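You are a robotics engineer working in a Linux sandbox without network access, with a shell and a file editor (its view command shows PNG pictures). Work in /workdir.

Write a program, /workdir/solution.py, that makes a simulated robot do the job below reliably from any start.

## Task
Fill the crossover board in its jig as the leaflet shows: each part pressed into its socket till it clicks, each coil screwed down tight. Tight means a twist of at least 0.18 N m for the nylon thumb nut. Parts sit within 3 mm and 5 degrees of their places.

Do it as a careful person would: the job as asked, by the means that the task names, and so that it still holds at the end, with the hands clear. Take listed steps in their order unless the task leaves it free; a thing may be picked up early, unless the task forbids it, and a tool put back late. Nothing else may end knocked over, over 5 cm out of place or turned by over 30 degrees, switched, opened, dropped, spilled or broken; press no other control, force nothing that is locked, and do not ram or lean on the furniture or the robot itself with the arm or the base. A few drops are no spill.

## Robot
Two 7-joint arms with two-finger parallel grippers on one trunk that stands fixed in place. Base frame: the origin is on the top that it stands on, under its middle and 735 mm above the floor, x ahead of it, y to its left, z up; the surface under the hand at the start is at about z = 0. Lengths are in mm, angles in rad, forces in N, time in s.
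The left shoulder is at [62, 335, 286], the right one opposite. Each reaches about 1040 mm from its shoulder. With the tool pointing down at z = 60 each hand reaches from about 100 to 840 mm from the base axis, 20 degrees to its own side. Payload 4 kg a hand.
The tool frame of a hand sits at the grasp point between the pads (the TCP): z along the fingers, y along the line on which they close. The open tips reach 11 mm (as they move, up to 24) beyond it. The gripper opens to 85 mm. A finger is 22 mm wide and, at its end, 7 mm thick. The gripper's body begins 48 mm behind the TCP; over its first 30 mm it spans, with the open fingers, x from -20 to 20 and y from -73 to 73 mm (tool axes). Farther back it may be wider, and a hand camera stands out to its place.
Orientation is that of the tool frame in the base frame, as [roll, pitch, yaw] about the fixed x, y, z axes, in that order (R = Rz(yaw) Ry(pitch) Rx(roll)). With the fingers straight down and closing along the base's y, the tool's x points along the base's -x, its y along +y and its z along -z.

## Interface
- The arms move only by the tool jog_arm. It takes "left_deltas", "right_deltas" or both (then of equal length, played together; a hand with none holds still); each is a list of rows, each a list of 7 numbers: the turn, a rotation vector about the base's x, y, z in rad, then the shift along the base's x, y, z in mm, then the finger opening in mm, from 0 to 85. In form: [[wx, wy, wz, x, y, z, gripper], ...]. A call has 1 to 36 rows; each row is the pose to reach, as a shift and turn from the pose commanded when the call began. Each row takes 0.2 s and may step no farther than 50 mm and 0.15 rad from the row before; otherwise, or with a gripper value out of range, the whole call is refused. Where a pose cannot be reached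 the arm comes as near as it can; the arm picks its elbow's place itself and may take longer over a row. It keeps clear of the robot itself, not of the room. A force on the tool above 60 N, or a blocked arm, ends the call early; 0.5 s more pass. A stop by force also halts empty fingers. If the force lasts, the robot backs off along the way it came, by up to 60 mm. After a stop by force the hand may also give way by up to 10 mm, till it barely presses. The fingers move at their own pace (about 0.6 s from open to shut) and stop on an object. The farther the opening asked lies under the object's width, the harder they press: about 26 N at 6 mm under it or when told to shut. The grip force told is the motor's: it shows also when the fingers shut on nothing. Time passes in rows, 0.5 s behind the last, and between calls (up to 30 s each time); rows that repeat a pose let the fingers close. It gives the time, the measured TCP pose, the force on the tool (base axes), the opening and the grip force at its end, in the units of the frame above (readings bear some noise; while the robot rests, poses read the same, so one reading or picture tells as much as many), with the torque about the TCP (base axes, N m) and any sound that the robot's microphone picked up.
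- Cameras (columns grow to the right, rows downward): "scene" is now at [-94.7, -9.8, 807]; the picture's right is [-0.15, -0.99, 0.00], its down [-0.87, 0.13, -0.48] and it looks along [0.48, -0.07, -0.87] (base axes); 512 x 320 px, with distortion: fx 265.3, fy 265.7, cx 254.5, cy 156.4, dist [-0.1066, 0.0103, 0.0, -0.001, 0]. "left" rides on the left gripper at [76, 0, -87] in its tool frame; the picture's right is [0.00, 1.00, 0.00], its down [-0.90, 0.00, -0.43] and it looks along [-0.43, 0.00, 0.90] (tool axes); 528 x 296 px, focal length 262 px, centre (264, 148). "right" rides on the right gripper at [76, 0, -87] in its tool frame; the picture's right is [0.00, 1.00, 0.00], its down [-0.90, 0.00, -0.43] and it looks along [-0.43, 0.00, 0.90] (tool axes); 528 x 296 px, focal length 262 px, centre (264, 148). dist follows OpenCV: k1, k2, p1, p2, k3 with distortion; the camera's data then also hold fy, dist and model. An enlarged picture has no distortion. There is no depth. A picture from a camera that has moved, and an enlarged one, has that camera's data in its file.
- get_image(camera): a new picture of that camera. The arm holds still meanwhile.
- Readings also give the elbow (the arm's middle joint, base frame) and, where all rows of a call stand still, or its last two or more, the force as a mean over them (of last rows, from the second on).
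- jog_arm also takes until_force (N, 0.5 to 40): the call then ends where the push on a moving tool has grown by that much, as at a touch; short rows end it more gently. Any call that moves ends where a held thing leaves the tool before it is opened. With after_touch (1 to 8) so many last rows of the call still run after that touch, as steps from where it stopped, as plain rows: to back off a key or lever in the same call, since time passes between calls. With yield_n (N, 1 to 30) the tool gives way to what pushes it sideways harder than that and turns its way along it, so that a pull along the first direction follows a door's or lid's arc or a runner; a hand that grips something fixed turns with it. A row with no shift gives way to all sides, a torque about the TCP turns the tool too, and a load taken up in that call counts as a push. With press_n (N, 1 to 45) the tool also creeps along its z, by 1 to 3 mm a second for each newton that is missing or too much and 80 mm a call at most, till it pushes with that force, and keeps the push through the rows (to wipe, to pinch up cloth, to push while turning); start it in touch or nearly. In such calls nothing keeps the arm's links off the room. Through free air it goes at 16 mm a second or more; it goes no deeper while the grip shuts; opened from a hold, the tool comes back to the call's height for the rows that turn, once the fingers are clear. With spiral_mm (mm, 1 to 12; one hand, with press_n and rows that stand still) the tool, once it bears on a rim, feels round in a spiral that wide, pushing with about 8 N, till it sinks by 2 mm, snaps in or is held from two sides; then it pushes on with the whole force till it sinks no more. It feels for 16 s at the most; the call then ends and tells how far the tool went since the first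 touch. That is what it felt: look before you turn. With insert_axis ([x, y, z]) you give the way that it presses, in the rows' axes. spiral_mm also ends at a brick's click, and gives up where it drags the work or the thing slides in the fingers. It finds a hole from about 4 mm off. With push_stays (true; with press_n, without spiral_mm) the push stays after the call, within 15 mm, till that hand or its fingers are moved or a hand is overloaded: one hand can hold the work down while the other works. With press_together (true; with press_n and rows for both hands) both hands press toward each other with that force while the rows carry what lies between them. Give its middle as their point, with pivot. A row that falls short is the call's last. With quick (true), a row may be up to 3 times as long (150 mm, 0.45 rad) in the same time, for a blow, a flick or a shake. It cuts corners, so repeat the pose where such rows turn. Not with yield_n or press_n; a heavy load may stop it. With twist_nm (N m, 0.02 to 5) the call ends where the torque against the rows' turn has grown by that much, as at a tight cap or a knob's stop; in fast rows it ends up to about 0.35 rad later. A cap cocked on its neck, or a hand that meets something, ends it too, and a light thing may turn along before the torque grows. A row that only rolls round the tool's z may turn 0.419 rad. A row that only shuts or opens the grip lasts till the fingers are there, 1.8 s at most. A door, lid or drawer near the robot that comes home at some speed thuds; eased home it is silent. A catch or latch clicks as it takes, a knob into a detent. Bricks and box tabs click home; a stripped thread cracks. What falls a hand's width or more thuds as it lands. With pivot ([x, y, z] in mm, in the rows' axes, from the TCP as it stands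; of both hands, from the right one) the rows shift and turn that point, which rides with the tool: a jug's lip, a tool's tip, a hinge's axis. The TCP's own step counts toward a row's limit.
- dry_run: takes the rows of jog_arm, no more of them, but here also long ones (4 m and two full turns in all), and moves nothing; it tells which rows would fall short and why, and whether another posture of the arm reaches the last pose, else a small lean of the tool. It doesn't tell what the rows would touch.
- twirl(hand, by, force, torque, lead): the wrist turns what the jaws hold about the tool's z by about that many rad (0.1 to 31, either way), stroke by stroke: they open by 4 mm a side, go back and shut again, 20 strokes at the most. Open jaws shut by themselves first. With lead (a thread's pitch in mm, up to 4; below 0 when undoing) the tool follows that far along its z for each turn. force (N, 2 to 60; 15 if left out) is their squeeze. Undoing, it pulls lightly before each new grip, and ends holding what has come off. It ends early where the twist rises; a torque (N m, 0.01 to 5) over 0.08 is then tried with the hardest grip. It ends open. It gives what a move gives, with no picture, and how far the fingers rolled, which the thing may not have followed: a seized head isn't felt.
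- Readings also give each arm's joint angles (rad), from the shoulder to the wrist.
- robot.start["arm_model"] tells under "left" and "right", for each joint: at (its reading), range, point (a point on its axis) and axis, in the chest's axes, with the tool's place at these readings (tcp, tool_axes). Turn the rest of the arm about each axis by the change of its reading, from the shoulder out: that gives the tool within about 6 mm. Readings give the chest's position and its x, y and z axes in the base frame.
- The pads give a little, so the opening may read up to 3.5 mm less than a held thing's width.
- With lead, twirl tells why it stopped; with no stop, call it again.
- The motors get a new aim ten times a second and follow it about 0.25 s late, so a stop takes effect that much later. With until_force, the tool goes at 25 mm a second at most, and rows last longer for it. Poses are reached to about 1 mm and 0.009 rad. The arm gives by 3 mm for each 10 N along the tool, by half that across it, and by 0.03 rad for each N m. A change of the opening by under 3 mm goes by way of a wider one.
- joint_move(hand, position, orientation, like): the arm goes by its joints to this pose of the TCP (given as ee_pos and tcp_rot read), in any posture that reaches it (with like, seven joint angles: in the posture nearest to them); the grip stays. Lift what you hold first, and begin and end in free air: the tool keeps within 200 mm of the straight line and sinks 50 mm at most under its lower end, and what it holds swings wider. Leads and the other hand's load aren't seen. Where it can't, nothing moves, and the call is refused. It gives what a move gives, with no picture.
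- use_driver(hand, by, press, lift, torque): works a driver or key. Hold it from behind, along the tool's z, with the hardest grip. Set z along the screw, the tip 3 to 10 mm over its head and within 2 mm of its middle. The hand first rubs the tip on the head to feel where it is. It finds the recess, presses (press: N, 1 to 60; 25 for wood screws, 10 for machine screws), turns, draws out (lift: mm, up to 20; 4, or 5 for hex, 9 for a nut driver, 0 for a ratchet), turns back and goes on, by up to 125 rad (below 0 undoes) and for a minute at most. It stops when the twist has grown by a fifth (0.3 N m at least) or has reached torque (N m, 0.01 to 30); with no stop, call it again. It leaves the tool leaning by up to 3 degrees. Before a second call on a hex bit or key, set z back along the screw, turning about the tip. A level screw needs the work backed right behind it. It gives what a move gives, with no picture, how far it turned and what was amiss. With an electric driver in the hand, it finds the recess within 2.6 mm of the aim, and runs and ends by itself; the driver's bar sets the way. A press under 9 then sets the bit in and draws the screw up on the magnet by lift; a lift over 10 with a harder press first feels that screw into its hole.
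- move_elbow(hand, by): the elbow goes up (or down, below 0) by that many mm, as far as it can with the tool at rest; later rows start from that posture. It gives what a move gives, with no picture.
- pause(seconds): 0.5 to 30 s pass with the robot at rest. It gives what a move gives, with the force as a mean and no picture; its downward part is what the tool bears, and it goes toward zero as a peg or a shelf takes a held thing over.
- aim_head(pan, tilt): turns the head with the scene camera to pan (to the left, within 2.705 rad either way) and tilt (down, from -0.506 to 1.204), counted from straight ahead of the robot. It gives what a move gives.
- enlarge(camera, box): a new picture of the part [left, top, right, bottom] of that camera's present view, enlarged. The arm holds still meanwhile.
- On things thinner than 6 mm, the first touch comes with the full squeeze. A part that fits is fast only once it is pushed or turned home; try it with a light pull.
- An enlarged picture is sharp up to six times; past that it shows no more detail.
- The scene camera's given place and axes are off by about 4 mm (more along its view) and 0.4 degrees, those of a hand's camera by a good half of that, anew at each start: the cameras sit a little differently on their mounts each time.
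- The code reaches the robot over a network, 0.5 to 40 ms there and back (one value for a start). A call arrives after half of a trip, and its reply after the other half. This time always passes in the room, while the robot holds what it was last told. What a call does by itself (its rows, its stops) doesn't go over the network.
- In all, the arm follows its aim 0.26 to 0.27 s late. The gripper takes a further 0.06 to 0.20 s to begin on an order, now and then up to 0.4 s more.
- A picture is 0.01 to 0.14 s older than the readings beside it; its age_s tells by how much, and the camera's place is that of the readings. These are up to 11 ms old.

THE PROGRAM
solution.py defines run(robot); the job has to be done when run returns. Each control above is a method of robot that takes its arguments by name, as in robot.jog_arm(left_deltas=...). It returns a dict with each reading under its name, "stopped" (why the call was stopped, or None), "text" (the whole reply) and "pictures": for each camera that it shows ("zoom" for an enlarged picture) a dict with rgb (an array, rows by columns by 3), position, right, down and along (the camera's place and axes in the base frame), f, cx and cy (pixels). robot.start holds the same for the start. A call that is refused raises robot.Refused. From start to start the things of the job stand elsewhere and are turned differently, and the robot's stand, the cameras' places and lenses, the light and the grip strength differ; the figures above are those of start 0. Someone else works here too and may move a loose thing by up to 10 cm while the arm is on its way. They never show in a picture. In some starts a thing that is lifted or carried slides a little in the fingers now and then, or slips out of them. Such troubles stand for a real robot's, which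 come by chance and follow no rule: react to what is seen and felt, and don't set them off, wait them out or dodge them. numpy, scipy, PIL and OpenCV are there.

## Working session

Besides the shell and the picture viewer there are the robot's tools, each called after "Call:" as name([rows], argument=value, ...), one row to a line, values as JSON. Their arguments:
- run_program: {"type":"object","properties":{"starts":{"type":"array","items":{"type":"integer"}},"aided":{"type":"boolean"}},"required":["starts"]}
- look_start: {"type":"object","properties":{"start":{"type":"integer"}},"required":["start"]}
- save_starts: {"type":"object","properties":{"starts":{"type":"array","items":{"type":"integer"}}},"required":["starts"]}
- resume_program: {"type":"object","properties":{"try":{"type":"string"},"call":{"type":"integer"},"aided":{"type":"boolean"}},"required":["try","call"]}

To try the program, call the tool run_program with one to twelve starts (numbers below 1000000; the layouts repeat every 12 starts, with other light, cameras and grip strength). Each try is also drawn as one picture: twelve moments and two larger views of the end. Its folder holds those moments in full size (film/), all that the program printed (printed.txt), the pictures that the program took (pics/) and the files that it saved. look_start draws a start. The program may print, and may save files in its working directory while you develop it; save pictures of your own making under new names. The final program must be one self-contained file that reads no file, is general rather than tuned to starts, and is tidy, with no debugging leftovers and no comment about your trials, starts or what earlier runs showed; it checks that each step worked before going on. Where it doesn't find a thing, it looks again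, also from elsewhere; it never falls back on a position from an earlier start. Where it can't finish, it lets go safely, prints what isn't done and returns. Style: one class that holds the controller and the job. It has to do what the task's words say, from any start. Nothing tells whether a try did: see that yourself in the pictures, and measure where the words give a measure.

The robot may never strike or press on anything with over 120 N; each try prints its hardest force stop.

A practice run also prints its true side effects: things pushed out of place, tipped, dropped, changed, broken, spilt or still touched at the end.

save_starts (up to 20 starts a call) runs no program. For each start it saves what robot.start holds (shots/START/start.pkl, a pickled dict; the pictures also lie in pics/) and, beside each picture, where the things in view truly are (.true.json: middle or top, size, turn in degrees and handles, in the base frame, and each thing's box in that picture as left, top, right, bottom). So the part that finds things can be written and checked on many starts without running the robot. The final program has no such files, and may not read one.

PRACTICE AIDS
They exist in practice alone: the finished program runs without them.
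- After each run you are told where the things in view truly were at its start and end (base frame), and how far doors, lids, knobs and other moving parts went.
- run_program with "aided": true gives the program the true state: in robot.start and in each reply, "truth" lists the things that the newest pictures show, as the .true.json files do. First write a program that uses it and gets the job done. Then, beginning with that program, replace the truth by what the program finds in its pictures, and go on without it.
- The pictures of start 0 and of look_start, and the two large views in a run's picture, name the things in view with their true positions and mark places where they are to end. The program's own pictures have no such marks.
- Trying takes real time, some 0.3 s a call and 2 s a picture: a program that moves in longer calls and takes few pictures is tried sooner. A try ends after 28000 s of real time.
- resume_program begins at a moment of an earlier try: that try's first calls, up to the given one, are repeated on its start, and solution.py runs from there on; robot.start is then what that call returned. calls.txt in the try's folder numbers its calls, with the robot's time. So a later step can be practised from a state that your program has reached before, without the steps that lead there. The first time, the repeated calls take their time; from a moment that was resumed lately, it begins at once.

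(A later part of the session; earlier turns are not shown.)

Call:
run_program(starts=[52,53,54,55,56,57,58,59,60,61,62,63], aided=true)

```text
start 52: the program ran to its end; ended at 2003 s after 1148 calls; force stops 0; side effects: none; picture: runs/025_start52/film.png
truly, at the start (base frame, mm): large copper coil middle [412.0, 164.0, 12.0], turned -30.0 degrees; medium copper coil middle [433.0, 272.0, 10.0], turned 43.0 degrees; small copper coil middle [47.0, 134.0, 9.0], turned -78.0 degrees; blue capacitor middle [310.0, 343.0, 10.0], turned -8.0 degrees; ceramic resistor middle [73.0, 196.0, 6.0], turned -114.0 degrees; yellow capacitor middle [285.0, -541.0, 9.0], turned -116.0 degrees; ceramic resistor middle [424.0, 67.0, 6.0], turned -23.0 degrees; yellow capacitor middle [437.0, 4.0, 12.0], turned 175.0 degrees; blue capacitor middle [316.0, -592.0, 10.0], turned -76.0 degrees; green terminal block middle [302.0, -283.0, 7.0], turned -104.0 degrees; red capacitor middle [459.0, 55.0, 6.0], turned -105.0 degrees; plug-in fuse middle [183.0, -208.0, 5.0], turned -129.0 degrees; grey terminal block middle [467.0, -66.0, 7.0], turned 127.0 degrees; red capacitor middle [276.0, 287.0, 10.0], turned -179.0 degrees; grey terminal block middle [436.0, 377.0, 7.0], turned 37.0 degrees; nylon thumb nut middle [144.0, -204.0, 7.0], turned -40.0 degrees
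truly, at the end (base frame, mm): large copper coil middle [372.0, -33.0, 26.0], turned -38.0 degrees; medium copper coil middle [372.0, -120.0, 24.0], turned -5.0 degrees; small copper coil middle [20.0, 192.0, 9.0], turned -75.0 degrees; blue capacitor middle [315.0, -235.0, 35.0], turned -90.0 degrees; ceramic resistor middle [315.0, -44.0, 26.0], turned -90.0 degrees; yellow capacitor middle [315.0, -196.0, 32.0], turned -90.0 degrees; ceramic resistor middle [315.0, -120.0, 26.0], turned -90.0 degrees; ceramic resistor middle [315.0, -158.0, 26.0], turned 90.0 degrees; yellow capacitor middle [315.0, -82.0, 32.0], turned 90.0 degrees; blue capacitor middle [315.0, -7.0, 35.0], turned 90.0 degrees; green terminal block middle [267.0, -10.0, 26.0], turned 90.0 degrees; red capacitor middle [267.0, -55.0, 28.0], turned 90.0 degrees; plug-in fuse middle [267.0, -98.0, 26.0], turned 90.0 degrees; grey terminal block middle [267.0, -230.0, 26.0], turned 90.0 degrees; red capacitor middle [267.0, -187.0, 28.0], turned 90.0 degrees; grey terminal block middle [267.0, -143.0, 26.0], turned -90.0 degrees
Trouble at 245 s: the right hand closed to 27 mm on a width of 36 mm.
Trouble at 291 s: the right hand finds no free way.
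Trouble at 291 s: the right hand finds no free way.
Trouble at 291 s: the right hand finds no free way.
Trouble at 291 s: the right hand finds no free way.
Trouble at 291 s: the right hand finds no free way.
Trouble at 291 s: the right hand finds no free way.
Trouble at 291 s: the right hand finds no free way.
Giving up a step: a thumb nut's coil isn't on its stud.
Not done: the small coil at [ 57. -85.] on the board.
Not done: the thumb nut at [ 57. -85.] on the board.
sim 2003.1 real 3349 cpu 223 MB 327

start 53: the program ran to its end; ended at 2428 s after 1332 calls; force stops 0; side effects: none; picture: runs/025_start53/film.png
truly, at the start (base frame, mm): large copper coil middle [303.0, 315.0, 12.0], turned -35.0 degrees; medium copper coil middle [399.0, 332.0, 10.0], turned -74.0 degrees; small copper coil middle [414.0, 39.0, 9.0], turned -125.0 degrees; blue capacitor middle [444.0, -149.0, 10.0], turned 99.0 degrees; ceramic resistor middle [141.0, -79.0, 6.0], turned 118.0 degrees; yellow capacitor middle [454.0, -434.0, 9.0], turned -49.0 degrees; ceramic resistor middle [475.0, 227.0, 6.0], turned -80.0 degrees; yellow capacitor middle [149.0, -160.0, 15.0], turned 112.0 degrees; blue capacitor middle [43.0, -495.0, 10.0], turned 134.0 degrees; green terminal block middle [382.0, -338.0, 7.0], turned 137.0 degrees; red capacitor middle [184.0, -175.0, 6.0], turned -146.0 degrees; plug-in fuse middle [406.0, -551.0, 5.0], turned -166.0 degrees; grey terminal block middle [203.0, -256.0, 7.0], turned 87.0 degrees; red capacitor middle [70.0, 44.0, 6.0], turned -34.0 degrees; grey terminal block middle [441.0, 118.0, 7.0], turned 22.0 degrees; nylon thumb nut middle [430.0, -497.0, 7.0], turned -96.0 degrees
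truly, at the end (base frame, mm): large copper coil middle [373.0, -82.0, 26.0], turned -54.0 degrees; medium copper coil middle [372.0, -170.0, 24.0], turned -143.0 degrees; small copper coil middle [372.0, -255.0, 22.0], turned -146.0 degrees; blue capacitor middle [315.0, -284.0, 35.0], turned -90.0 degrees; ceramic resistor middle [315.0, -94.0, 26.0], turned 90.0 degrees; yellow capacitor middle [315.0, -246.0, 32.0], turned 90.0 degrees; ceramic resistor middle [315.0, -170.0, 26.0], turned 90.0 degrees; ceramic resistor middle [315.0, -208.0, 26.0], turned 90.0 degrees; yellow capacitor middle [315.0, -132.0, 32.0], turned 90.0 degrees; blue capacitor middle [315.0, -56.0, 35.0], turned 90.0 degrees; green terminal block middle [267.0, -60.0, 26.0], turned 90.0 degrees; red capacitor middle [267.0, -104.0, 28.0], turned 90.0 degrees; plug-in fuse middle [267.0, -148.0, 26.0], turned -90.0 degrees; grey terminal block middle [267.0, -280.0, 26.0], turned 90.0 degrees; red capacitor middle [267.0, -236.0, 28.0], turned 90.0 degrees; grey terminal block middle [267.0, -192.0, 26.0], turned -90.0 degrees
Trouble at 224 s: INJECTED coil.
Trouble at 1580 s: the yellow capacitor isn't where it was.
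sim 2428.4 real 4041 cpu 266 MB 322

start 54: the program ran to its end; ended at 2176 s after 1205 calls; force stops 0; side effects: none; picture: runs/025_start54/film.png
truly, at the start (base frame, mm): large copper coil middle [430.0, 61.0, 12.0], turned -155.0 degrees; medium copper coil middle [448.0, 223.0, 10.0], turned 140.0 degrees; small copper coil middle [161.0, -137.0, 9.0], turned -36.0 degrees; blue capacitor middle [351.0, 287.0, 10.0], turned 11.0 degrees; ceramic resistor middle [75.0, 125.0, 6.0], turned -46.0 degrees; yellow capacitor middle [462.0, -430.0, 9.0], turned 127.0 degrees; ceramic resistor middle [392.0, 145.0, 6.0], turned 174.0 degrees; ceramic resistor middle [441.0, -257.0, 6.0], turned 73.0 degrees; yellow capacitor middle [148.0, 236.0, 9.0], turned -110.0 degrees; blue capacitor middle [365.0, -392.0, 10.0], turned -75.0 degrees; green terminal block middle [164.0, -221.0, 7.0], turned -114.0 degrees; red capacitor middle [277.0, 7.0, 6.0], turned 178.0 degrees; red capacitor middle [431.0, 133.0, 6.0], turned -107.0 degrees; grey terminal block middle [388.0, 217.0, 7.0], turned -49.0 degrees; nylon thumb nut middle [445.0, -301.0, 7.0], turned -169.0 degrees; nylon thumb nut middle [376.0, -428.0, 7.0], turned 120.0 degrees
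truly, at the end (base frame, mm): large copper coil middle [372.0, -82.0, 26.0], turned -179.0 degrees; medium copper coil middle [371.0, -171.0, 24.0], turned 95.0 degrees; small copper coil middle [372.0, -255.0, 22.0], turned -20.0 degrees; blue capacitor middle [316.0, -284.0, 35.0], turned -90.0 degrees; ceramic resistor middle [315.0, -94.0, 26.0], turned 90.0 degrees; yellow capacitor middle [315.0, -132.0, 32.0], turned 90.0 degrees; ceramic resistor middle [315.0, -170.0, 26.0], turned 90.0 degrees; ceramic resistor middle [315.0, -208.0, 26.0], turned -90.0 degrees; yellow capacitor middle [315.0, -246.0, 32.0], turned 90.0 degrees; blue capacitor middle [315.0, -56.0, 35.0], turned 90.0 degrees; green terminal block middle [267.0, -60.0, 26.0], turned 90.0 degrees; red capacitor middle [267.0, -237.0, 28.0], turned -90.0 degrees; grey terminal block middle [267.0, -280.0, 26.0], turned -90.0 degrees; red capacitor middle [267.0, -105.0, 28.0], turned -90.0 degrees; grey terminal block middle [267.0, -192.0, 26.0], turned -90.0 degrees; nylon thumb nut middle [372.0, -82.0, 45.0], turned -138.0 degrees
Trouble at 266 s: INJECTED coil.
Trouble at 581 s: INJECTED stroke.
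sim 2175.5 real 3660 cpu 213 MB 304

start 55: the program ran to its end; ended at 2385 s after 1348 calls; force stops 0; side effects: none; picture: runs/025_start55/film.png
truly, at the start (base frame, mm): large copper coil middle [439.0, 63.0, 12.0], turned -152.0 degrees; medium copper coil middle [49.0, 104.0, 10.0], turned 100.0 degrees; small copper coil middle [435.0, 243.0, 9.0], turned 171.0 degrees; blue capacitor middle [119.0, 76.0, 10.0], turned -127.0 degrees; ceramic resistor middle [456.0, -35.0, 6.0], turned -109.0 degrees; yellow capacitor middle [98.0, -224.0, 9.0], turned 144.0 degrees; ceramic resistor middle [434.0, 357.0, 6.0], turned 72.0 degrees; ceramic resistor middle [387.0, -461.0, 6.0], turned 134.0 degrees; yellow capacitor middle [376.0, 231.0, 9.0], turned -178.0 degrees; green terminal block middle [408.0, -517.0, 7.0], turned 37.0 degrees; red capacitor middle [329.0, 273.0, 6.0], turned -62.0 degrees; plug-in fuse middle [468.0, -351.0, 5.0], turned -101.0 degrees; grey terminal block middle [212.0, -281.0, 7.0], turned 66.0 degrees; red capacitor middle [146.0, -50.0, 6.0], turned -69.0 degrees; grey terminal block middle [311.0, 302.0, 7.0], turned 25.0 degrees; nylon thumb nut middle [191.0, -140.0, 7.0], turned 78.0 degrees
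truly, at the end (base frame, mm): large copper coil middle [373.0, -83.0, 26.0], turned -173.0 degrees; medium copper coil middle [372.0, -171.0, 24.0], turned 36.0 degrees; small copper coil middle [371.0, -256.0, 22.0], turned 126.0 degrees; blue capacitor middle [315.0, -284.0, 35.0], turned -90.0 degrees; ceramic resistor middle [315.0, -170.0, 26.0], turned 90.0 degrees; yellow capacitor middle [315.0, -246.0, 32.0], turned -90.0 degrees; ceramic resistor middle [315.0, -94.0, 26.0], turned 90.0 degrees; ceramic resistor middle [315.0, -208.0, 26.0], turned 90.0 degrees; yellow capacitor middle [315.0, -132.0, 32.0], turned -90.0 degrees; blue capacitor middle [315.0, -56.0, 35.0], turned -90.0 degrees; green terminal block middle [267.0, -60.0, 26.0], turned 90.0 degrees; red capacitor middle [267.0, -104.0, 28.0], turned 90.0 degrees; grey terminal block middle [267.0, -192.0, 26.0], turned 90.0 degrees; red capacitor middle [267.0, -236.0, 28.0], turned 90.0 degrees; grey terminal block middle [267.0, -280.0, 26.0], turned 90.0 degrees; nylon thumb nut middle [372.0, -82.0, 45.0], turned 66.0 degrees
Trouble at 280 s: INJECTED coil.
Trouble at 691 s: INJECTED stroke.
Trouble at 1720 s: the yellow capacitor can't be handed over.
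solution.py:2105: RuntimeWarning: invalid value encountered in arccos
  T=t.T; name=t.name; log(f"  {self.now['time']:.0f} #{Dbg.n} pick {name} {g.hand} {t.place.round()} c{g.cost:.1f} tilt{np.degrees(np.arccos(-(T@g.T)[2,2])):.0f} play{(g.opening-g.width)/2:.0f} {'XYZ'[np.abs(g.T[:3,1]).argmax()]} grip{g.T[:3,3]} z{g.T[:3,2]}")
sim 2385.2 real 3949 cpu 248 MB 322

start 56: the program ran to its end; ended at 2181 s after 1213 calls; force stops 0; side effects: none; picture: runs/025_start56/film.png
truly, at the start (base frame, mm): large copper coil middle [434.0, 188.0, 12.0], turned -111.0 degrees; medium copper coil middle [94.0, -42.0, 10.0], turned -81.0 degrees; small copper coil middle [453.0, -36.0, 9.0], turned -158.0 degrees; blue capacitor middle [86.0, 80.0, 10.0], turned 71.0 degrees; ceramic resistor middle [264.0, 283.0, 6.0], turned 11.0 degrees; yellow capacitor middle [437.0, -272.0, 9.0], turned 18.0 degrees; ceramic resistor middle [138.0, 6.0, 6.0], turned -39.0 degrees; yellow capacitor middle [161.0, 228.0, 9.0], turned 17.0 degrees; blue capacitor middle [451.0, -415.0, 10.0], turned 84.0 degrees; green terminal block middle [400.0, -550.0, 7.0], turned 170.0 degrees; red capacitor middle [356.0, 209.0, 6.0], turned 169.0 degrees; grey terminal block middle [431.0, -542.0, 7.0], turned 47.0 degrees; red capacitor middle [434.0, 39.0, 6.0], turned -14.0 degrees; grey terminal block middle [193.0, -85.0, 7.0], turned -147.0 degrees; nylon thumb nut middle [165.0, -321.0, 7.0], turned 178.0 degrees; nylon thumb nut middle [477.0, -575.0, 7.0], turned -71.0 degrees
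truly, at the end (base frame, mm): large copper coil middle [371.0, -82.0, 26.0], turned -115.0 degrees; medium copper coil middle [371.0, -169.0, 24.0], turned -71.0 degrees; small copper coil middle [371.0, -255.0, 22.0], turned 173.0 degrees; blue capacitor middle [315.0, -56.0, 35.0], turned 90.0 degrees; ceramic resistor middle [315.0, -170.0, 26.0], turned -90.0 degrees; yellow capacitor middle [315.0, -132.0, 32.0], turned 90.0 degrees; ceramic resistor middle [314.0, -94.0, 26.0], turned -90.0 degrees; ceramic resistor middle [315.0, -208.0, 26.0], turned -90.0 degrees; yellow capacitor middle [315.0, -246.0, 32.0], turned 90.0 degrees; blue capacitor middle [315.0, -284.0, 35.0], turned -90.0 degrees; green terminal block middle [267.0, -60.0, 26.0], turned 90.0 degrees; red capacitor middle [267.0, -105.0, 28.0], turned 90.0 degrees; plug-in fuse middle [267.0, -149.0, 26.0], turned -90.0 degrees; grey terminal block middle [267.0, -192.0, 26.0], turned 90.0 degrees; red capacitor middle [267.0, -236.0, 28.0], turned 90.0 degrees; grey terminal block middle [267.0, -280.0, 26.0], turned -90.0 degrees
Trouble at 246 s: INJECTED coil.
Trouble at 846 s: INJECTED stroke.
sim 2180.9 real 3897 cpu 203 MB 322

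start 57: the program ran to its end; ended at 2282 s after 1295 calls; force stops 0; side effects: none; picture: runs/025_start57/film.png
truly, at the start (base frame, mm): large copper coil middle [381.0, 238.0, 12.0], turned 131.0 degrees; medium copper coil middle [17.0, 155.0, 10.0], turned 143.0 degrees; small copper coil middle [399.0, -239.0, 9.0], turned -27.0 degrees; blue capacitor middle [163.0, 230.0, 10.0], turned 92.0 degrees; ceramic resistor middle [153.0, -39.0, 6.0], turned 140.0 degrees; yellow capacitor middle [96.0, -270.0, 9.0], turned -86.0 degrees; ceramic resistor middle [358.0, -31.0, 6.0], turned -12.0 degrees; yellow capacitor middle [124.0, 78.0, 9.0], turned -155.0 degrees; blue capacitor middle [303.0, -496.0, 10.0], turned 138.0 degrees; green terminal block middle [442.0, -586.0, 7.0], turned 112.0 degrees; red capacitor middle [365.0, 118.0, 6.0], turned -169.0 degrees; plug-in fuse middle [396.0, -307.0, 5.0], turned -38.0 degrees; grey terminal block middle [311.0, -600.0, 7.0], turned -77.0 degrees; red capacitor middle [152.0, -116.0, 6.0], turned -176.0 degrees; grey terminal block middle [327.0, -35.0, 7.0], turned -93.0 degrees; nylon thumb nut middle [68.0, -565.0, 7.0], turned -123.0 degrees
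truly, at the end (base frame, mm): large copper coil middle [323.0, -133.0, 26.0], turned 127.0 degrees; medium copper coil middle [322.0, -221.0, 24.0], turned 84.0 degrees; small copper coil middle [322.0, -306.0, 22.0], turned -29.0 degrees; blue capacitor middle [265.0, -334.0, 36.0], turned -90.0 degrees; ceramic resistor middle [265.0, -144.0, 26.0], turned 90.0 degrees; yellow capacitor middle [266.0, -182.0, 32.0], turned 90.0 degrees; ceramic resistor middle [265.0, -220.0, 26.0], turned -90.0 degrees; ceramic resistor middle [265.0, -258.0, 26.0], turned -90.0 degrees; yellow capacitor middle [265.0, -296.0, 32.0], turned -90.0 degrees; blue capacitor middle [266.0, -106.0, 35.0], turned -90.0 degrees; green terminal block middle [217.0, -110.0, 26.0], turned 90.0 degrees; red capacitor middle [217.0, -155.0, 28.0], turned -90.0 degrees; plug-in fuse middle [217.0, -199.0, 26.0], turned 90.0 degrees; grey terminal block middle [217.0, -330.0, 26.0], turned -90.0 degrees; red capacitor middle [217.0, -286.0, 28.0], turned -90.0 degrees; grey terminal block middle [217.0, -242.0, 26.0], turned -90.0 degrees
Trouble at 236 s: INJECTED coil.
Trouble at 607 s: INJECTED stroke.
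Trouble at 1486 s: the yellow capacitor can't be handed over.
sim 2281.7 real 3808 cpu 279 MB 304

start 58: the program ran to its end; ended at 2321 s after 1277 calls; force stops 0; side effects: none; picture: runs/025_start58/film.png
truly, at the start (base frame, mm): large copper coil middle [130.0, 7.0, 12.0], turned -47.0 degrees; medium copper coil middle [335.0, 321.0, 10.0], turned 175.0 degrees; small copper coil middle [411.0, 83.0, 9.0], turned 112.0 degrees; blue capacitor middle [356.0, 165.0, 10.0], turned 89.0 degrees; ceramic resistor middle [180.0, 255.0, 11.0], turned 0.0 degrees; ceramic resistor middle [422.0, 220.0, 6.0], turned 36.0 degrees; ceramic resistor middle [389.0, -319.0, 6.0], turned 115.0 degrees; yellow capacitor middle [268.0, 321.0, 9.0], turned -170.0 degrees; blue capacitor middle [459.0, -375.0, 10.0], turned -158.0 degrees; red capacitor middle [148.0, -145.0, 6.0], turned -88.0 degrees; grey terminal block middle [312.0, -282.0, 7.0], turned 171.0 degrees; red capacitor middle [380.0, 254.0, 6.0], turned 11.0 degrees; grey terminal block middle [448.0, 120.0, 7.0], turned -90.0 degrees; nylon thumb nut middle [453.0, -534.0, 7.0], turned 171.0 degrees; nylon thumb nut middle [470.0, -127.0, 7.0], turned 69.0 degrees; stock carton middle [600.0, -510.0, 35.0], turned -88.0 degrees
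truly, at the end (base frame, mm): large copper coil middle [372.0, -32.0, 26.0], turned -49.0 degrees; medium copper coil middle [372.0, -121.0, 24.0], turned 106.0 degrees; small copper coil middle [371.0, -205.0, 22.0], turned 159.0 degrees; blue capacitor middle [316.0, -6.0, 35.0], turned -90.0 degrees; ceramic resistor middle [315.0, -158.0, 26.0], turned 90.0 degrees; yellow capacitor middle [315.0, -196.0, 32.0], turned 90.0 degrees; ceramic resistor middle [316.0, -44.0, 26.0], turned 90.0 degrees; ceramic resistor middle [316.0, -120.0, 26.0], turned -90.0 degrees; yellow capacitor middle [315.0, -82.0, 32.0], turned 90.0 degrees; blue capacitor middle [315.0, -234.0, 35.0], turned 90.0 degrees; green terminal block middle [267.0, -10.0, 26.0], turned 90.0 degrees; red capacitor middle [267.0, -186.0, 28.0], turned 90.0 degrees; grey terminal block middle [267.0, -230.0, 26.0], turned 90.0 degrees; red capacitor middle [267.0, -54.0, 28.0], turned 90.0 degrees; grey terminal block middle [267.0, -142.0, 26.0], turned 90.0 degrees; nylon thumb nut middle [372.0, -120.0, 41.0], turned -165.0 degrees
Trouble at 189 s: the medium coil isn't where it was.
Trouble at 283 s: the small coil has slid in the fingers.
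Trouble at 364 s: INJECTED coil.
Trouble at 941 s: INJECTED stroke.
solution.py:2105: RuntimeWarning: invalid value encountered in arccos
  T=t.T; name=t.name; log(f"  {self.now['time']:.0f} #{Dbg.n} pick {name} {g.hand} {t.place.round()} c{g.cost:.1f} tilt{np.degrees(np.arccos(-(T@g.T)[2,2])):.0f} play{(g.opening-g.width)/2:.0f} {'XYZ'[np.abs(g.T[:3,1]).argmax()]} grip{g.T[:3,3]} z{g.T[:3,2]}")
sim 2321.0 real 3914 cpu 244 MB 308

start 59: the program ran to its end; ended at 2142 s after 1179 calls; force stops 0; side effects: none; picture: runs/025_start59/film.png
truly, at the start (base frame, mm): large copper coil middle [256.0, 285.0, 12.0], turned 77.0 degrees; medium copper coil middle [417.0, 261.0, 10.0], turned 94.0 degrees; small copper coil middle [453.0, 28.0, 9.0], turned 144.0 degrees; blue capacitor middle [191.0, -230.0, 10.0], turned -90.0 degrees; ceramic resistor middle [439.0, -193.0, 6.0], turned 174.0 degrees; yellow capacitor middle [451.0, -331.0, 9.0], turned 54.0 degrees; ceramic resistor middle [191.0, 44.0, 6.0], turned -141.0 degrees; ceramic resistor middle [195.0, -385.0, 6.0], turned 82.0 degrees; yellow capacitor middle [404.0, -37.0, 9.0], turned 159.0 degrees; blue capacitor middle [181.0, -274.0, 10.0], turned 147.0 degrees; green terminal block middle [407.0, -722.0, 7.0], turned -129.0 degrees; red capacitor middle [190.0, -65.0, 6.0], turned -102.0 degrees; grey terminal block middle [149.0, -368.0, 7.0], turned 168.0 degrees; red capacitor middle [175.0, -148.0, 6.0], turned 114.0 degrees; grey terminal block middle [108.0, 188.0, 7.0], turned 3.0 degrees; nylon thumb nut middle [454.0, -491.0, 7.0], turned -176.0 degrees
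truly, at the end (base frame, mm): large copper coil middle [371.0, -132.0, 26.0], turned 42.0 degrees; medium copper coil middle [372.0, -220.0, 24.0], turned 45.0 degrees; small copper coil middle [372.0, -306.0, 22.0], turned 70.0 degrees; blue capacitor middle [315.0, -106.0, 35.0], turned -90.0 degrees; ceramic resistor middle [315.0, -220.0, 26.0], turned 90.0 degrees; yellow capacitor middle [315.0, -182.0, 32.0], turned 90.0 degrees; ceramic resistor middle [315.0, -144.0, 26.0], turned 90.0 degrees; ceramic resistor middle [315.0, -258.0, 26.0], turned 90.0 degrees; yellow capacitor middle [315.0, -296.0, 32.0], turned -90.0 degrees; blue capacitor middle [315.0, -334.0, 36.0], turned -90.0 degrees; green terminal block middle [267.0, -110.0, 26.0], turned -90.0 degrees; red capacitor middle [267.0, -286.0, 28.0], turned 90.0 degrees; plug-in fuse middle [267.0, -199.0, 26.0], turned -90.0 degrees; grey terminal block middle [267.0, -242.0, 26.0], turned 90.0 degrees; red capacitor middle [267.0, -154.0, 28.0], turned 90.0 degrees; grey terminal block middle [267.0, -330.0, 26.0], turned 90.0 degrees
Trouble at 243 s: INJECTED coil.
Trouble at 2025 s: the grey terminal block can't be handed over.
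sim 2142.3 real 3815 cpu 196 MB 304

start 60: the program ran to its end; ended at 2275 s after 1292 calls; force stops 0; side effects: none; picture: runs/025_start60/film.png
truly, at the start (base frame, mm): large copper coil middle [388.0, 143.0, 12.0], turned 136.0 degrees; medium copper coil middle [460.0, 303.0, 10.0], turned 170.0 degrees; small copper coil middle [428.0, 71.0, 9.0], turned 0.0 degrees; blue capacitor middle [144.0, -213.0, 10.0], turned -98.0 degrees; ceramic resistor middle [225.0, 277.0, 6.0], turned 73.0 degrees; yellow capacitor middle [202.0, -271.0, 9.0], turned 84.0 degrees; ceramic resistor middle [155.0, -81.0, 6.0], turned -53.0 degrees; ceramic resistor middle [151.0, -323.0, 6.0], turned 168.0 degrees; yellow capacitor middle [189.0, 143.0, 9.0], turned 177.0 degrees; blue capacitor middle [291.0, -328.0, 15.0], turned -87.0 degrees; green terminal block middle [424.0, -450.0, 7.0], turned 1.0 degrees; red capacitor middle [387.0, 299.0, 6.0], turned -113.0 degrees; plug-in fuse middle [190.0, -187.0, 5.0], turned 54.0 degrees; grey terminal block middle [468.0, -132.0, 7.0], turned -78.0 degrees; red capacitor middle [456.0, 193.0, 6.0], turned 89.0 degrees; grey terminal block middle [221.0, -105.0, 7.0], turned 95.0 degrees
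truly, at the end (base frame, mm): large copper coil middle [373.0, -81.0, 26.0], turned 117.0 degrees; medium copper coil middle [372.0, -171.0, 24.0], turned 111.0 degrees; small copper coil middle [371.0, -255.0, 22.0], turned -34.0 degrees; blue capacitor middle [316.0, -284.0, 35.0], turned 90.0 degrees; ceramic resistor middle [316.0, -94.0, 26.0], turned -90.0 degrees; yellow capacitor middle [315.0, -246.0, 32.0], turned -90.0 degrees; ceramic resistor middle [316.0, -170.0, 26.0], turned -90.0 degrees; ceramic resistor middle [316.0, -208.0, 26.0], turned 90.0 degrees; yellow capacitor middle [316.0, -132.0, 32.0], turned 90.0 degrees; blue capacitor middle [316.0, -56.0, 35.0], turned -90.0 degrees; green terminal block middle [268.0, -60.0, 26.0], turned -90.0 degrees; red capacitor middle [267.0, -236.0, 28.0], turned 90.0 degrees; grey terminal block middle [267.0, -280.0, 26.0], turned -90.0 degrees; red capacitor middle [267.0, -104.0, 28.0], turned 90.0 degrees; grey terminal block middle [267.0, -192.0, 26.0], turned 90.0 degrees; nylon thumb nut middle [372.0, -170.0, 41.0], turned -81.0 degrees
Trouble at 228 s: INJECTED coil.
Trouble at 819 s: INJECTED stroke.
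Trouble at 1689 s: the blue capacitor doesn't click in.
sim 2275.0 real 4159 cpu 246 MB 322

start 61: the program ran to its end; ended at 2790 s after 1597 calls; force stops 0; side effects: none; picture: runs/025_start61/film.png
truly, at the start (base frame, mm): large copper coil middle [436.0, 75.0, 12.0], turned 71.0 degrees; medium copper coil middle [375.0, 171.0, 10.0], turned 57.0 degrees; small copper coil middle [357.0, 271.0, 9.0], turned 52.0 degrees; blue capacitor middle [582.0, 54.0, 10.0], turned -11.0 degrees; ceramic resistor middle [190.0, -138.0, 6.0], turned -19.0 degrees; yellow capacitor middle [431.0, -575.0, 9.0], turned -1.0 degrees; ceramic resistor middle [233.0, 1.0, 6.0], turned -106.0 degrees; ceramic resistor middle [458.0, -224.0, 6.0], turned -145.0 degrees; yellow capacitor middle [131.0, -6.0, 9.0], turned -129.0 degrees; blue capacitor middle [291.0, -334.0, 10.0], turned 68.0 degrees; green terminal block middle [305.0, -641.0, 7.0], turned -19.0 degrees; red capacitor middle [137.0, -180.0, 6.0], turned 172.0 degrees; plug-in fuse middle [328.0, -347.0, 5.0], turned -161.0 degrees; grey terminal block middle [33.0, -454.0, 7.0], turned 0.0 degrees; red capacitor middle [154.0, 60.0, 6.0], turned 19.0 degrees; grey terminal block middle [462.0, 165.0, 7.0], turned -146.0 degrees
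truly, at the end (base frame, mm): large copper coil middle [371.0, -81.0, 26.0], turned 50.0 degrees; medium copper coil middle [371.0, -171.0, 24.0], turned 7.0 degrees; small copper coil middle [372.0, -255.0, 22.0], turned 17.0 degrees; blue capacitor middle [314.0, -284.0, 35.0], turned 90.0 degrees; ceramic resistor middle [314.0, -208.0, 26.0], turned 90.0 degrees; yellow capacitor middle [315.0, -246.0, 32.0], turned 90.0 degrees; ceramic resistor middle [314.0, -170.0, 26.0], turned -90.0 degrees; ceramic resistor middle [315.0, -94.0, 26.0], turned -90.0 degrees; yellow capacitor middle [315.0, -132.0, 32.0], turned 90.0 degrees; blue capacitor middle [315.0, -56.0, 35.0], turned -90.0 degrees; green terminal block middle [267.0, -60.0, 26.0], turned 90.0 degrees; red capacitor middle [266.0, -236.0, 28.0], turned 90.0 degrees; grey terminal block middle [266.0, -280.0, 26.0], turned 90.0 degrees; red capacitor middle [267.0, -104.0, 28.0], turned 90.0 degrees; grey terminal block middle [267.0, -192.0, 26.0], turned 90.0 degrees; nylon thumb nut middle [371.0, -255.0, 38.0], turned 169.0 degrees
Trouble at 172 s: the medium coil slipped out of the left hand.
Trouble at 269 s: INJECTED coil.
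Trouble at 610 s: INJECTED stroke.
Trouble at 774 s: the thumb nut has slid in the fingers.
Trouble at 1353 s: the red capacitor slipped out of the left hand.
Trouble at 2194 s: the fuse slipped out of the right hand.
Trouble at 2671 s: the grey terminal block slipped out of the right hand.
sim 2789.8 real 4539 cpu 431 MB 342

start 62: the program ran to its end; ended at 2298 s after 1297 calls; force stops 0; side effects: none; picture: runs/025_start62/film.png
truly, at the start (base frame, mm): large copper coil middle [105.0, 79.0, 12.0], turned -168.0 degrees; medium copper coil middle [296.0, 390.0, 10.0], turned -34.0 degrees; small copper coil middle [452.0, -211.0, 9.0], turned 0.0 degrees; blue capacitor middle [150.0, 230.0, 10.0], turned -112.0 degrees; ceramic resistor middle [446.0, -10.0, 6.0], turned 125.0 degrees; yellow capacitor middle [436.0, -272.0, 12.0], turned -12.0 degrees; ceramic resistor middle [189.0, 288.0, 6.0], turned -16.0 degrees; ceramic resistor middle [373.0, -427.0, 6.0], turned 180.0 degrees; yellow capacitor middle [464.0, 75.0, 9.0], turned -114.0 degrees; green terminal block middle [486.0, -476.0, 7.0], turned -85.0 degrees; red capacitor middle [463.0, 145.0, 6.0], turned 118.0 degrees; plug-in fuse middle [396.0, -355.0, 5.0], turned 68.0 degrees; grey terminal block middle [153.0, -78.0, 7.0], turned -45.0 degrees; red capacitor middle [408.0, 160.0, 6.0], turned -17.0 degrees; grey terminal block middle [479.0, 239.0, 7.0], turned -121.0 degrees; nylon thumb nut middle [445.0, -400.0, 7.0], turned 47.0 degrees
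truly, at the end (base frame, mm): large copper coil middle [373.0, -31.0, 26.0], turned 162.0 degrees; medium copper coil middle [373.0, -121.0, 24.0], turned -109.0 degrees; small copper coil middle [372.0, -205.0, 22.0], turned -17.0 degrees; blue capacitor middle [316.0, -6.0, 35.0], turned 90.0 degrees; ceramic resistor middle [316.0, -120.0, 26.0], turned -90.0 degrees; yellow capacitor middle [315.0, -82.0, 32.0], turned -90.0 degrees; ceramic resistor middle [316.0, -158.0, 26.0], turned -90.0 degrees; yellow capacitor middle [316.0, -196.0, 32.0], turned 90.0 degrees; blue capacitor middle [315.0, -234.0, 35.0], turned 90.0 degrees; green terminal block middle [267.0, -10.0, 26.0], turned -90.0 degrees; red capacitor middle [267.0, -54.0, 28.0], turned 90.0 degrees; grey terminal block middle [267.0, -230.0, 26.0], turned 90.0 degrees; red capacitor middle [267.0, -186.0, 28.0], turned 90.0 degrees; grey terminal block middle [267.0, -142.0, 26.0], turned -90.0 degrees; nylon thumb nut middle [372.0, -120.0, 41.0], turned 57.0 degrees; nylon thumb nut middle [372.0, -32.0, 45.0], turned 179.0 degrees
Trouble at 240 s: the small coil isn't where it was.
Trouble at 306 s: INJECTED coil.
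Trouble at 906 s: INJECTED stroke.
Trouble at 1477 s: the yellow capacitor can't be handed over.
sim 2298.2 real 3811 cpu 236 MB 322

start 63: the program ran to its end; ended at 2495 s after 1246 calls; force stops 0; side effects: none; picture: runs/025_start63/film.png
truly, at the start (base frame, mm): large copper coil middle [91.0, -60.0, 12.0], turned 2.0 degrees; medium copper coil middle [-20.0, 125.0, 10.0], turned -125.0 degrees; small copper coil middle [360.0, 108.0, 9.0], turned -26.0 degrees; blue capacitor middle [440.0, 144.0, 10.0], turned -145.0 degrees; ceramic resistor middle [124.0, -160.0, 6.0], turned -70.0 degrees; yellow capacitor middle [147.0, -283.0, 9.0], turned -176.0 degrees; ceramic resistor middle [331.0, 339.0, 6.0], turned 116.0 degrees; ceramic resistor middle [310.0, -609.0, 6.0], turned 69.0 degrees; yellow capacitor middle [261.0, 127.0, 9.0], turned 115.0 degrees; blue capacitor middle [350.0, -352.0, 10.0], turned 166.0 degrees; green terminal block middle [368.0, -487.0, 7.0], turned -80.0 degrees; red capacitor middle [389.0, -103.0, 6.0], turned 149.0 degrees; plug-in fuse middle [446.0, -542.0, 5.0], turned -149.0 degrees; grey terminal block middle [104.0, -194.0, 7.0], turned -118.0 degrees; red capacitor middle [385.0, 169.0, 6.0], turned 178.0 degrees; grey terminal block middle [324.0, 243.0, 7.0], turned 111.0 degrees
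truly, at the end (base frame, mm): large copper coil middle [322.0, -82.0, 26.0], turned 56.0 degrees; medium copper coil middle [321.0, -170.0, 24.0], turned 159.0 degrees; small copper coil middle [322.0, -256.0, 22.0], turned -49.0 degrees; blue capacitor middle [265.0, -284.0, 35.0], turned 90.0 degrees; ceramic resistor middle [265.0, -94.0, 26.0], turned -90.0 degrees; yellow capacitor middle [265.0, -246.0, 32.0], turned -90.0 degrees; ceramic resistor middle [265.0, -208.0, 26.0], turned -90.0 degrees; ceramic resistor middle [265.0, -170.0, 26.0], turned -90.0 degrees; yellow capacitor middle [265.0, -132.0, 32.0], turned 90.0 degrees; blue capacitor middle [265.0, -56.0, 35.0], turned -90.0 degrees; green terminal block middle [217.0, -60.0, 26.0], turned -90.0 degrees; red capacitor middle [217.0, -237.0, 28.0], turned -90.0 degrees; plug-in fuse middle [217.0, -149.0, 26.0], turned -90.0 degrees; grey terminal block middle [217.0, -192.0, 26.0], turned -90.0 degrees; red capacitor middle [217.0, -105.0, 28.0], turned -90.0 degrees; grey terminal block middle [217.0, -280.0, 26.0], turned -90.0 degrees
Trouble at 276 s: INJECTED coil.
sim 2495.0 real 4503 cpu 241 MB 370
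```

```bash
cd /workdir
grep -n -B12 -A8 -m1 "no free way" runs/025_start52/log.txt | cut -c1-240; ls runs/025_start52/way*; for s in 57 59; do echo == $s; awk '/INSTALL blue/{c++} c>=2' runs/025_start$s/log.txt | awk '/INSTALL fuse/{exit} 1' | cut -c1-220 | tail -12; done
```

```text
24-  217 examine white [ 71. 193.  10.] [0] ['resistor q0.73 s73 c0.83 w101 [ 72.  193.5   5.5] up[-0.  1. -0.]']
25-  217 #157 pick small coil right [ 47. 134.   9.] c0.4 tilt0 play5 X grip[ 0.    0.   15.74] z[-0. -0. -1.]
26-    in right d[ 0.24  0.26 -0.32] r[-0.03 -0.11 -0.28]
27-    closed right 35.8 27.3 0.1 [-0.2, 0.8, -0.4]
28-    ['install', 'mount_coil', 'put_on_stud', 'fetch', 'pick_up', 'pick_up', 'close_on', 'close_on']
29->> Trouble at 245 s: the right hand closed to 27 mm on a width of 36 mm.
30-  264 scan [ 47. 134.   9.] [('coil', [24.0, 193.0]), ('grey', [274.0, 51.0])]
31-264 #179 real423 INSTALL small coil [ 372. -205.   22.]
32-  272 examine coil [ 47. 134.   9.] [0] []
33-  280 examine coil [ 24. 193.  20.] [0] ['small coil q0.64 s77 c0.98 w120 [ 19.9 192.3   8.5] up[0. 0. 1.]']
34-  280 #195 pick small coil right [ 20. 192.   9.] c0.4 tilt12 play5 Y grip[ 0.76 -0.44 17.54] z[ 0.18 -0.1  -0.98]
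35-    ['install', 'mount_coil', 'put_on_stud', 'fetch', 'pick_up', 'pick_up', 'travel', 'travel']
36:>> Trouble at 291 s: the right hand finds no free way.
37-291 #197 real461 INSTALL small coil [ 372. -205.   22.]
38-  291 #197 pick small coil right [ 20. 192.   9.] c0.4 tilt12 play5 Y grip[ 0.76 -0.44 17.54] z[ 0.18 -0.1  -0.98]
39-    ['install', 'mount_coil', 'put_on_stud', 'fetch', 'pick_up', 'pick_up', 'travel', 'travel']
40->> Trouble at 291 s: the right hand finds no free way.
41-291 #197 real464 INSTALL small coil [ 372. -205.   22.]
42-  291 #197 pick small coil right [ 20. 192.   9.] c0.4 tilt12 play5 Y grip[ 0.76 -0.44 17.54] z[ 0.18 -0.1  -0.98]
43-    ['install', 'mount_coil', 'put_on_stud', 'fetch', 'pick_up', 'pick_up', 'travel', 'travel']
44->> Trouble at 291 s: the right hand finds no free way.
runs/025_start52/way0291.pkl
== 57
    closed right 20.0 20.0 23.9 [-0.4, -0.7, 0.2]
    held blue capacitor q0.59 s59 c0.84 w100 2 vs prior (tool) [ 0.76 -0.16 -0.88] [-2.43  2.52  0.14] ERR[-1.11 -0.51  0.59]
    in left d[-0.56 -0.14  0.19] r[0.09 0.26 0.22]
    closed left 20.0 20.1 24.3 [0.9, -0.1, -0.3]
    held blue capacitor q0.57 s102 c0.80 w180 3 vs prior (tool) [ 0.69 -0.03 -0.49] [-0.51  3.17 10.82] ERR[-0.51  0.14 -0.09]
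    slid False d[-0.01  0.15 -0.62] r[-0.32 -0.07 -0.01] own-vs-all d[-0.03 -0.27  0.18] r[1.14 0.04 0.02]
    1903 #1049 jog_arm left {'until_force': 4} F[0.8, -0.6, -1.4] p[265.4, -335.5, 75.2] op20.1 ["stopped in row 10 (left hand): the force on the tool changed by as much as was asked; the commanded pose now lies on the r
    height d[ 0.87 -1.08  6.07] r[-0.22 -0.2  -0.19] [0.8, -0.6, -1.4]
    height d[ 0.87 -1.08  6.07] r[-0.22 -0.2  -0.19] [0.8, -0.6, -1.4]
    1904 #1050 jog_arm left {'press_n': 16, 'insert_axis': [0, 0, -1]} F[-0.1, -1.0, 11.0] p[265.4, -338.6, 73.1] op20.1 []
    1908 #1051 jog_arm left {'press_n': 16, 'insert_axis': [0, 0, -1], 'spiral_mm': 3} F[0.6, -0.4, 0.7] p[265.0, -340.1, 69.1] op20.1 ['the left tool went since the first touch: [-0.2, -1.3, -4.2]', 'heard: snap', 'stop
    stands_out 0.6941400686071617 ERR[ 0.12 -0.04 -1.17]
== 59
    in left d[-0.06  0.36 -0.51] r[-0.08  0.2  -0.28]
    closed left 20.0 19.9 27.9 [-0.5, 0.8, -0.9]
    held blue capacitor q0.58 s62 c0.74 w108 2 vs prior (tool) [-0.28  0.01 -0.2 ] [ 8.38 -0.6  -3.62] ERR[-0.36 -0.03  0.41]
    in right d[-0.61 -0.48 -0.35] r[-0.22 -0.03 -0.11]
    closed right 20.0 19.5 28.4 [-0.1, 0.1, 0.3]
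    held blue capacitor q0.55 s96 c0.73 w174 3 vs prior (tool) [-0.08 -0.05  0.04] [ 1.7   0.34 -4.66] ERR[-0.43 -0.58  0.75]
    slid False d[-0.2   0.02 -0.55] r[-0.07 -0.02  0.  ] own-vs-all d[-0.23 -0.05 -0.49] r[-0.    0.3  -0.01]
    1706 #887 jog_arm right {'until_force': 4} F[0.5, 0.7, -0.2] p[315.0, -334.1, 74.9] op19.5 ["stopped in row 8 (right hand): the force on the tool changed by as much as was asked; the commanded pose now lies on the ro
    height d[ 0.42 -0.77  5.35] r[ 0.23 -0.02  0.18] [0.5, 0.7, -0.2]
    height d[ 0.42 -0.77  5.35] r[ 0.23 -0.02  0.18] [0.5, 0.7, -0.2]
    1707 #888 jog_arm right {'press_n': 16, 'insert_axis': [0, 0, -1]} F[-0.7, 2.2, 6.3] p[315.5, -334.1, 70.5] op19.5 ['heard: snap']
    stands_out -0.17368726738146023 ERR[-0.06  1.04 -1.25]
```

```bash
cd /workdir; grep -n -B18 -A22 "click in" runs/025_start60/log.txt | cut -c1-230; grep -h "stands_out" runs/025_start*/log.txt | awk '{print $2}' | sort -n | awk '{a[NR]=$1} END{print a[1],a[int(NR/2)],a[NR-5],a[NR-4],a[NR-3],a[NR-2],a[NR-1],a[NR]}'
```

```text
199-    stands_out 0.7878734691020526 ERR[ 0.17  0.02 -0.15]
200-1569 #859 real2846 INSTALL blue capacitor [315. -56.  38.]
201-  1576 examine blue [ 293. -332.   10.] [0] ['blue capacitor q0.59 s91 c0.85 w154 [ 291.9 -326.7   16.8] up[ 0.1  0.9 -0.5]']
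202-  1576 #867 pick blue capacitor left [ 292. -327.   17.] c2.5 tilt24 play5 X grip[  2.38  14.81 -21.34] z[-0.1  -0.61  0.78]
203-    in left d[ 0.66 -0.53 -0.44] r[ 0.   -0.16 -0.06]
204-    closed left 20.0 20.0 32.2 [0.3, 0.6, 0.4]
205-    held blue capacitor q0.55 s61 c0.85 w110 2 vs prior (tool) [-0.42 -0.03  0.43] [5.08 2.22 7.84] ERR[-0.66  6.28 -0.48]
206-    in right d[ 0.32 -0.76 -0.02] r[-0.03 -0.    0.22]
207-    closed right 20.0 19.6 30.9 [-0.2, -0.5, 0.2]
208-    held blue capacitor q0.51 s88 c0.71 w172 3 vs prior (tool) [ 0.36  0.12 -0.19] [ -2.6   -0.68 -86.5 ] ERR[-1.27  6.02 -0.29]
209-    slid False d[-0.07 -0.13 -0.3 ] r[ 0.53 -0.04 -0.03] own-vs-all d[ 0.02 -0.24  0.18] r[-1.91  0.36  0.08]
210-    1670 #916 jog_arm right {'until_force': 4} F[-0.1, -0.4, 0.4] p[316.7, -55.8, 68.2] op19.6 ["stopped in row 11 (right hand): the force on the tool changed by as much as was asked; the commanded pose now lies on the row's l
211-    height d[ 0.43 -0.18  0.13] r[-0.35  0.04  0.45] [-0.1, -0.4, 0.4]
212-    height d[ 0.43 -0.18  0.13] r[-0.35  0.04  0.45] [-0.1, -0.4, 0.4]
213-    1671 #917 jog_arm right {'press_n': 16, 'insert_axis': [0, 0, -1]} F[-2.7, -2.8, 16.8] p[317.1, -55.0, 67.5] op19.6 []
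214-    1688 #918 jog_arm right {'press_n': 16, 'insert_axis': [0, 0, -1], 'spiral_mm': 3} F[1.8, -2.5, 9.3] p[313.5, -56.0, 66.5] op19.6 ['the right tool went since the first touch: [-3.6, -1.0, -0.8]']
215-    1689 #919 jog_arm right {'press_n': 30, 'insert_axis': [0, 0, -1]} F[-0.1, -3.3, 20.8] p[313.6, -54.6, 61.0] op19.6 []
216-    ['install', 'plug_in']
217:>> Trouble at 1689 s: the blue capacitor doesn't click in.
218-  1691 set_aside right blue capacitor
219-    at [409.75  85.13  19.81]
220-1703 #926 real3134 INSTALL blue capacitor [315. -56.  38.]
221-  1718 examine blue [410.  85.  20.] [0] ['blue capacitor q0.72 s101 c0.92 w140 [396.5  96.   10. ] up[ 0.8 -0.6  0. ]']
222-  1718 #936 pick blue capacitor right [396.  96.  10.] c1.7 tilt12 play5 Y grip[14.11 -9.85 -6.7 ] z[-0.8   0.56  0.21]
223-    in right d[ 0.36 -0.14 -0.3 ] r[ 0.2   0.31 -0.01]
224-    closed right 20.0 19.9 41.3 [-0.3, 0.3, -0.3]
225-    held blue capacitor q0.61 s66 c0.77 w107 2 vs prior (tool) [-0.55  0.07 -0.23] [35.47  0.37 -7.43] ERR[ 0.28 -0.66  0.8 ]
226-    in left d[ 0.1  -0.1   0.51] r[-0.19  0.13 -0.51]
227-    closed left 20.0 19.5 31.9 [-0.1, -0.1, -1.0]
228-    held blue capacitor q0.61 s102 c0.85 w169 3 vs prior (tool) [-0.32 -0.13 -0.23] [ 1.09 -0.1   8.31] ERR[0.06 0.69 0.94]
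229-    slid False d[-0.04  0.42  0.64] r[ 0.07 -0.02  0.01] own-vs-all d[-0.05  0.28  0.04] r[-1.64 -0.29 -0.03]
230-    1802 #983 jog_arm left {'until_force': 4} F[-0.4, -0.4, 0.6] p[315.4, -56.4, 75.2] op19.5 ["stopped in row 7 (left hand): the force on the tool changed by as much as was asked; the commanded pose now lies on the row's line
231-    height d[-0.05  0.05  7.34] r[-0.06  0.22 -0.09] [-0.4, -0.4, 0.6]
232-    1807 #984 jog_arm left {'press_n': 10, 'insert_axis': [0, 0, -1], 'spiral_mm': 3} F[-0.6, -0.6, 0.2] p[315.2, -55.0, 68.0] op19.5 ['the left tool went since the first touch: [-0.1, 1.5, -6.2]', 'heard: snap', 'stopped in r
233-    height d[ 0.17 -1.12  0.14] r[0.36 0.18 1.8 ] [-0.6, -0.6, 0.2]
234-    1808 #985 jog_arm left {'press_n': 16, 'insert_axis': [0, 0, -1]} F[-2.8, 2.0, 17.4] p[315.9, -56.2, 67.4] op19.5 []
235-    stands_out 0.0637440143376935 ERR[-0.06  0.02 -0.15]
236-1812 #989 real3336 INSTALL blue capacitor [ 315. -284.   38.]
237-  1835 examine blue [ 146. -211.   10.] [0] ['blue capacitor q0.73 s97 c0.89 w133 [ 144.8 -209.9   10. ] up[0. 1. 0.]']
238-  1843 examine orange [ 187. -184.   10.] [0] ['fuse q0.71 s68 c0.95 w96 [ 187.3 -185.     4.5] up[-0.  1.  0.]']
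239-  1843 #1010 pick blue capacitor left [ 145. -210.   10.] c2.7 tilt12 play5 X grip[ 0.37 17.27 -3.68] z[-0.02 -0.97 -0.23]
-2.070396505162364 0.012134424298430702 4.1947676754479915 4.208189852384876 4.634381945313088 4.858952564380289 5.618965854076734 5.976654558948091
```

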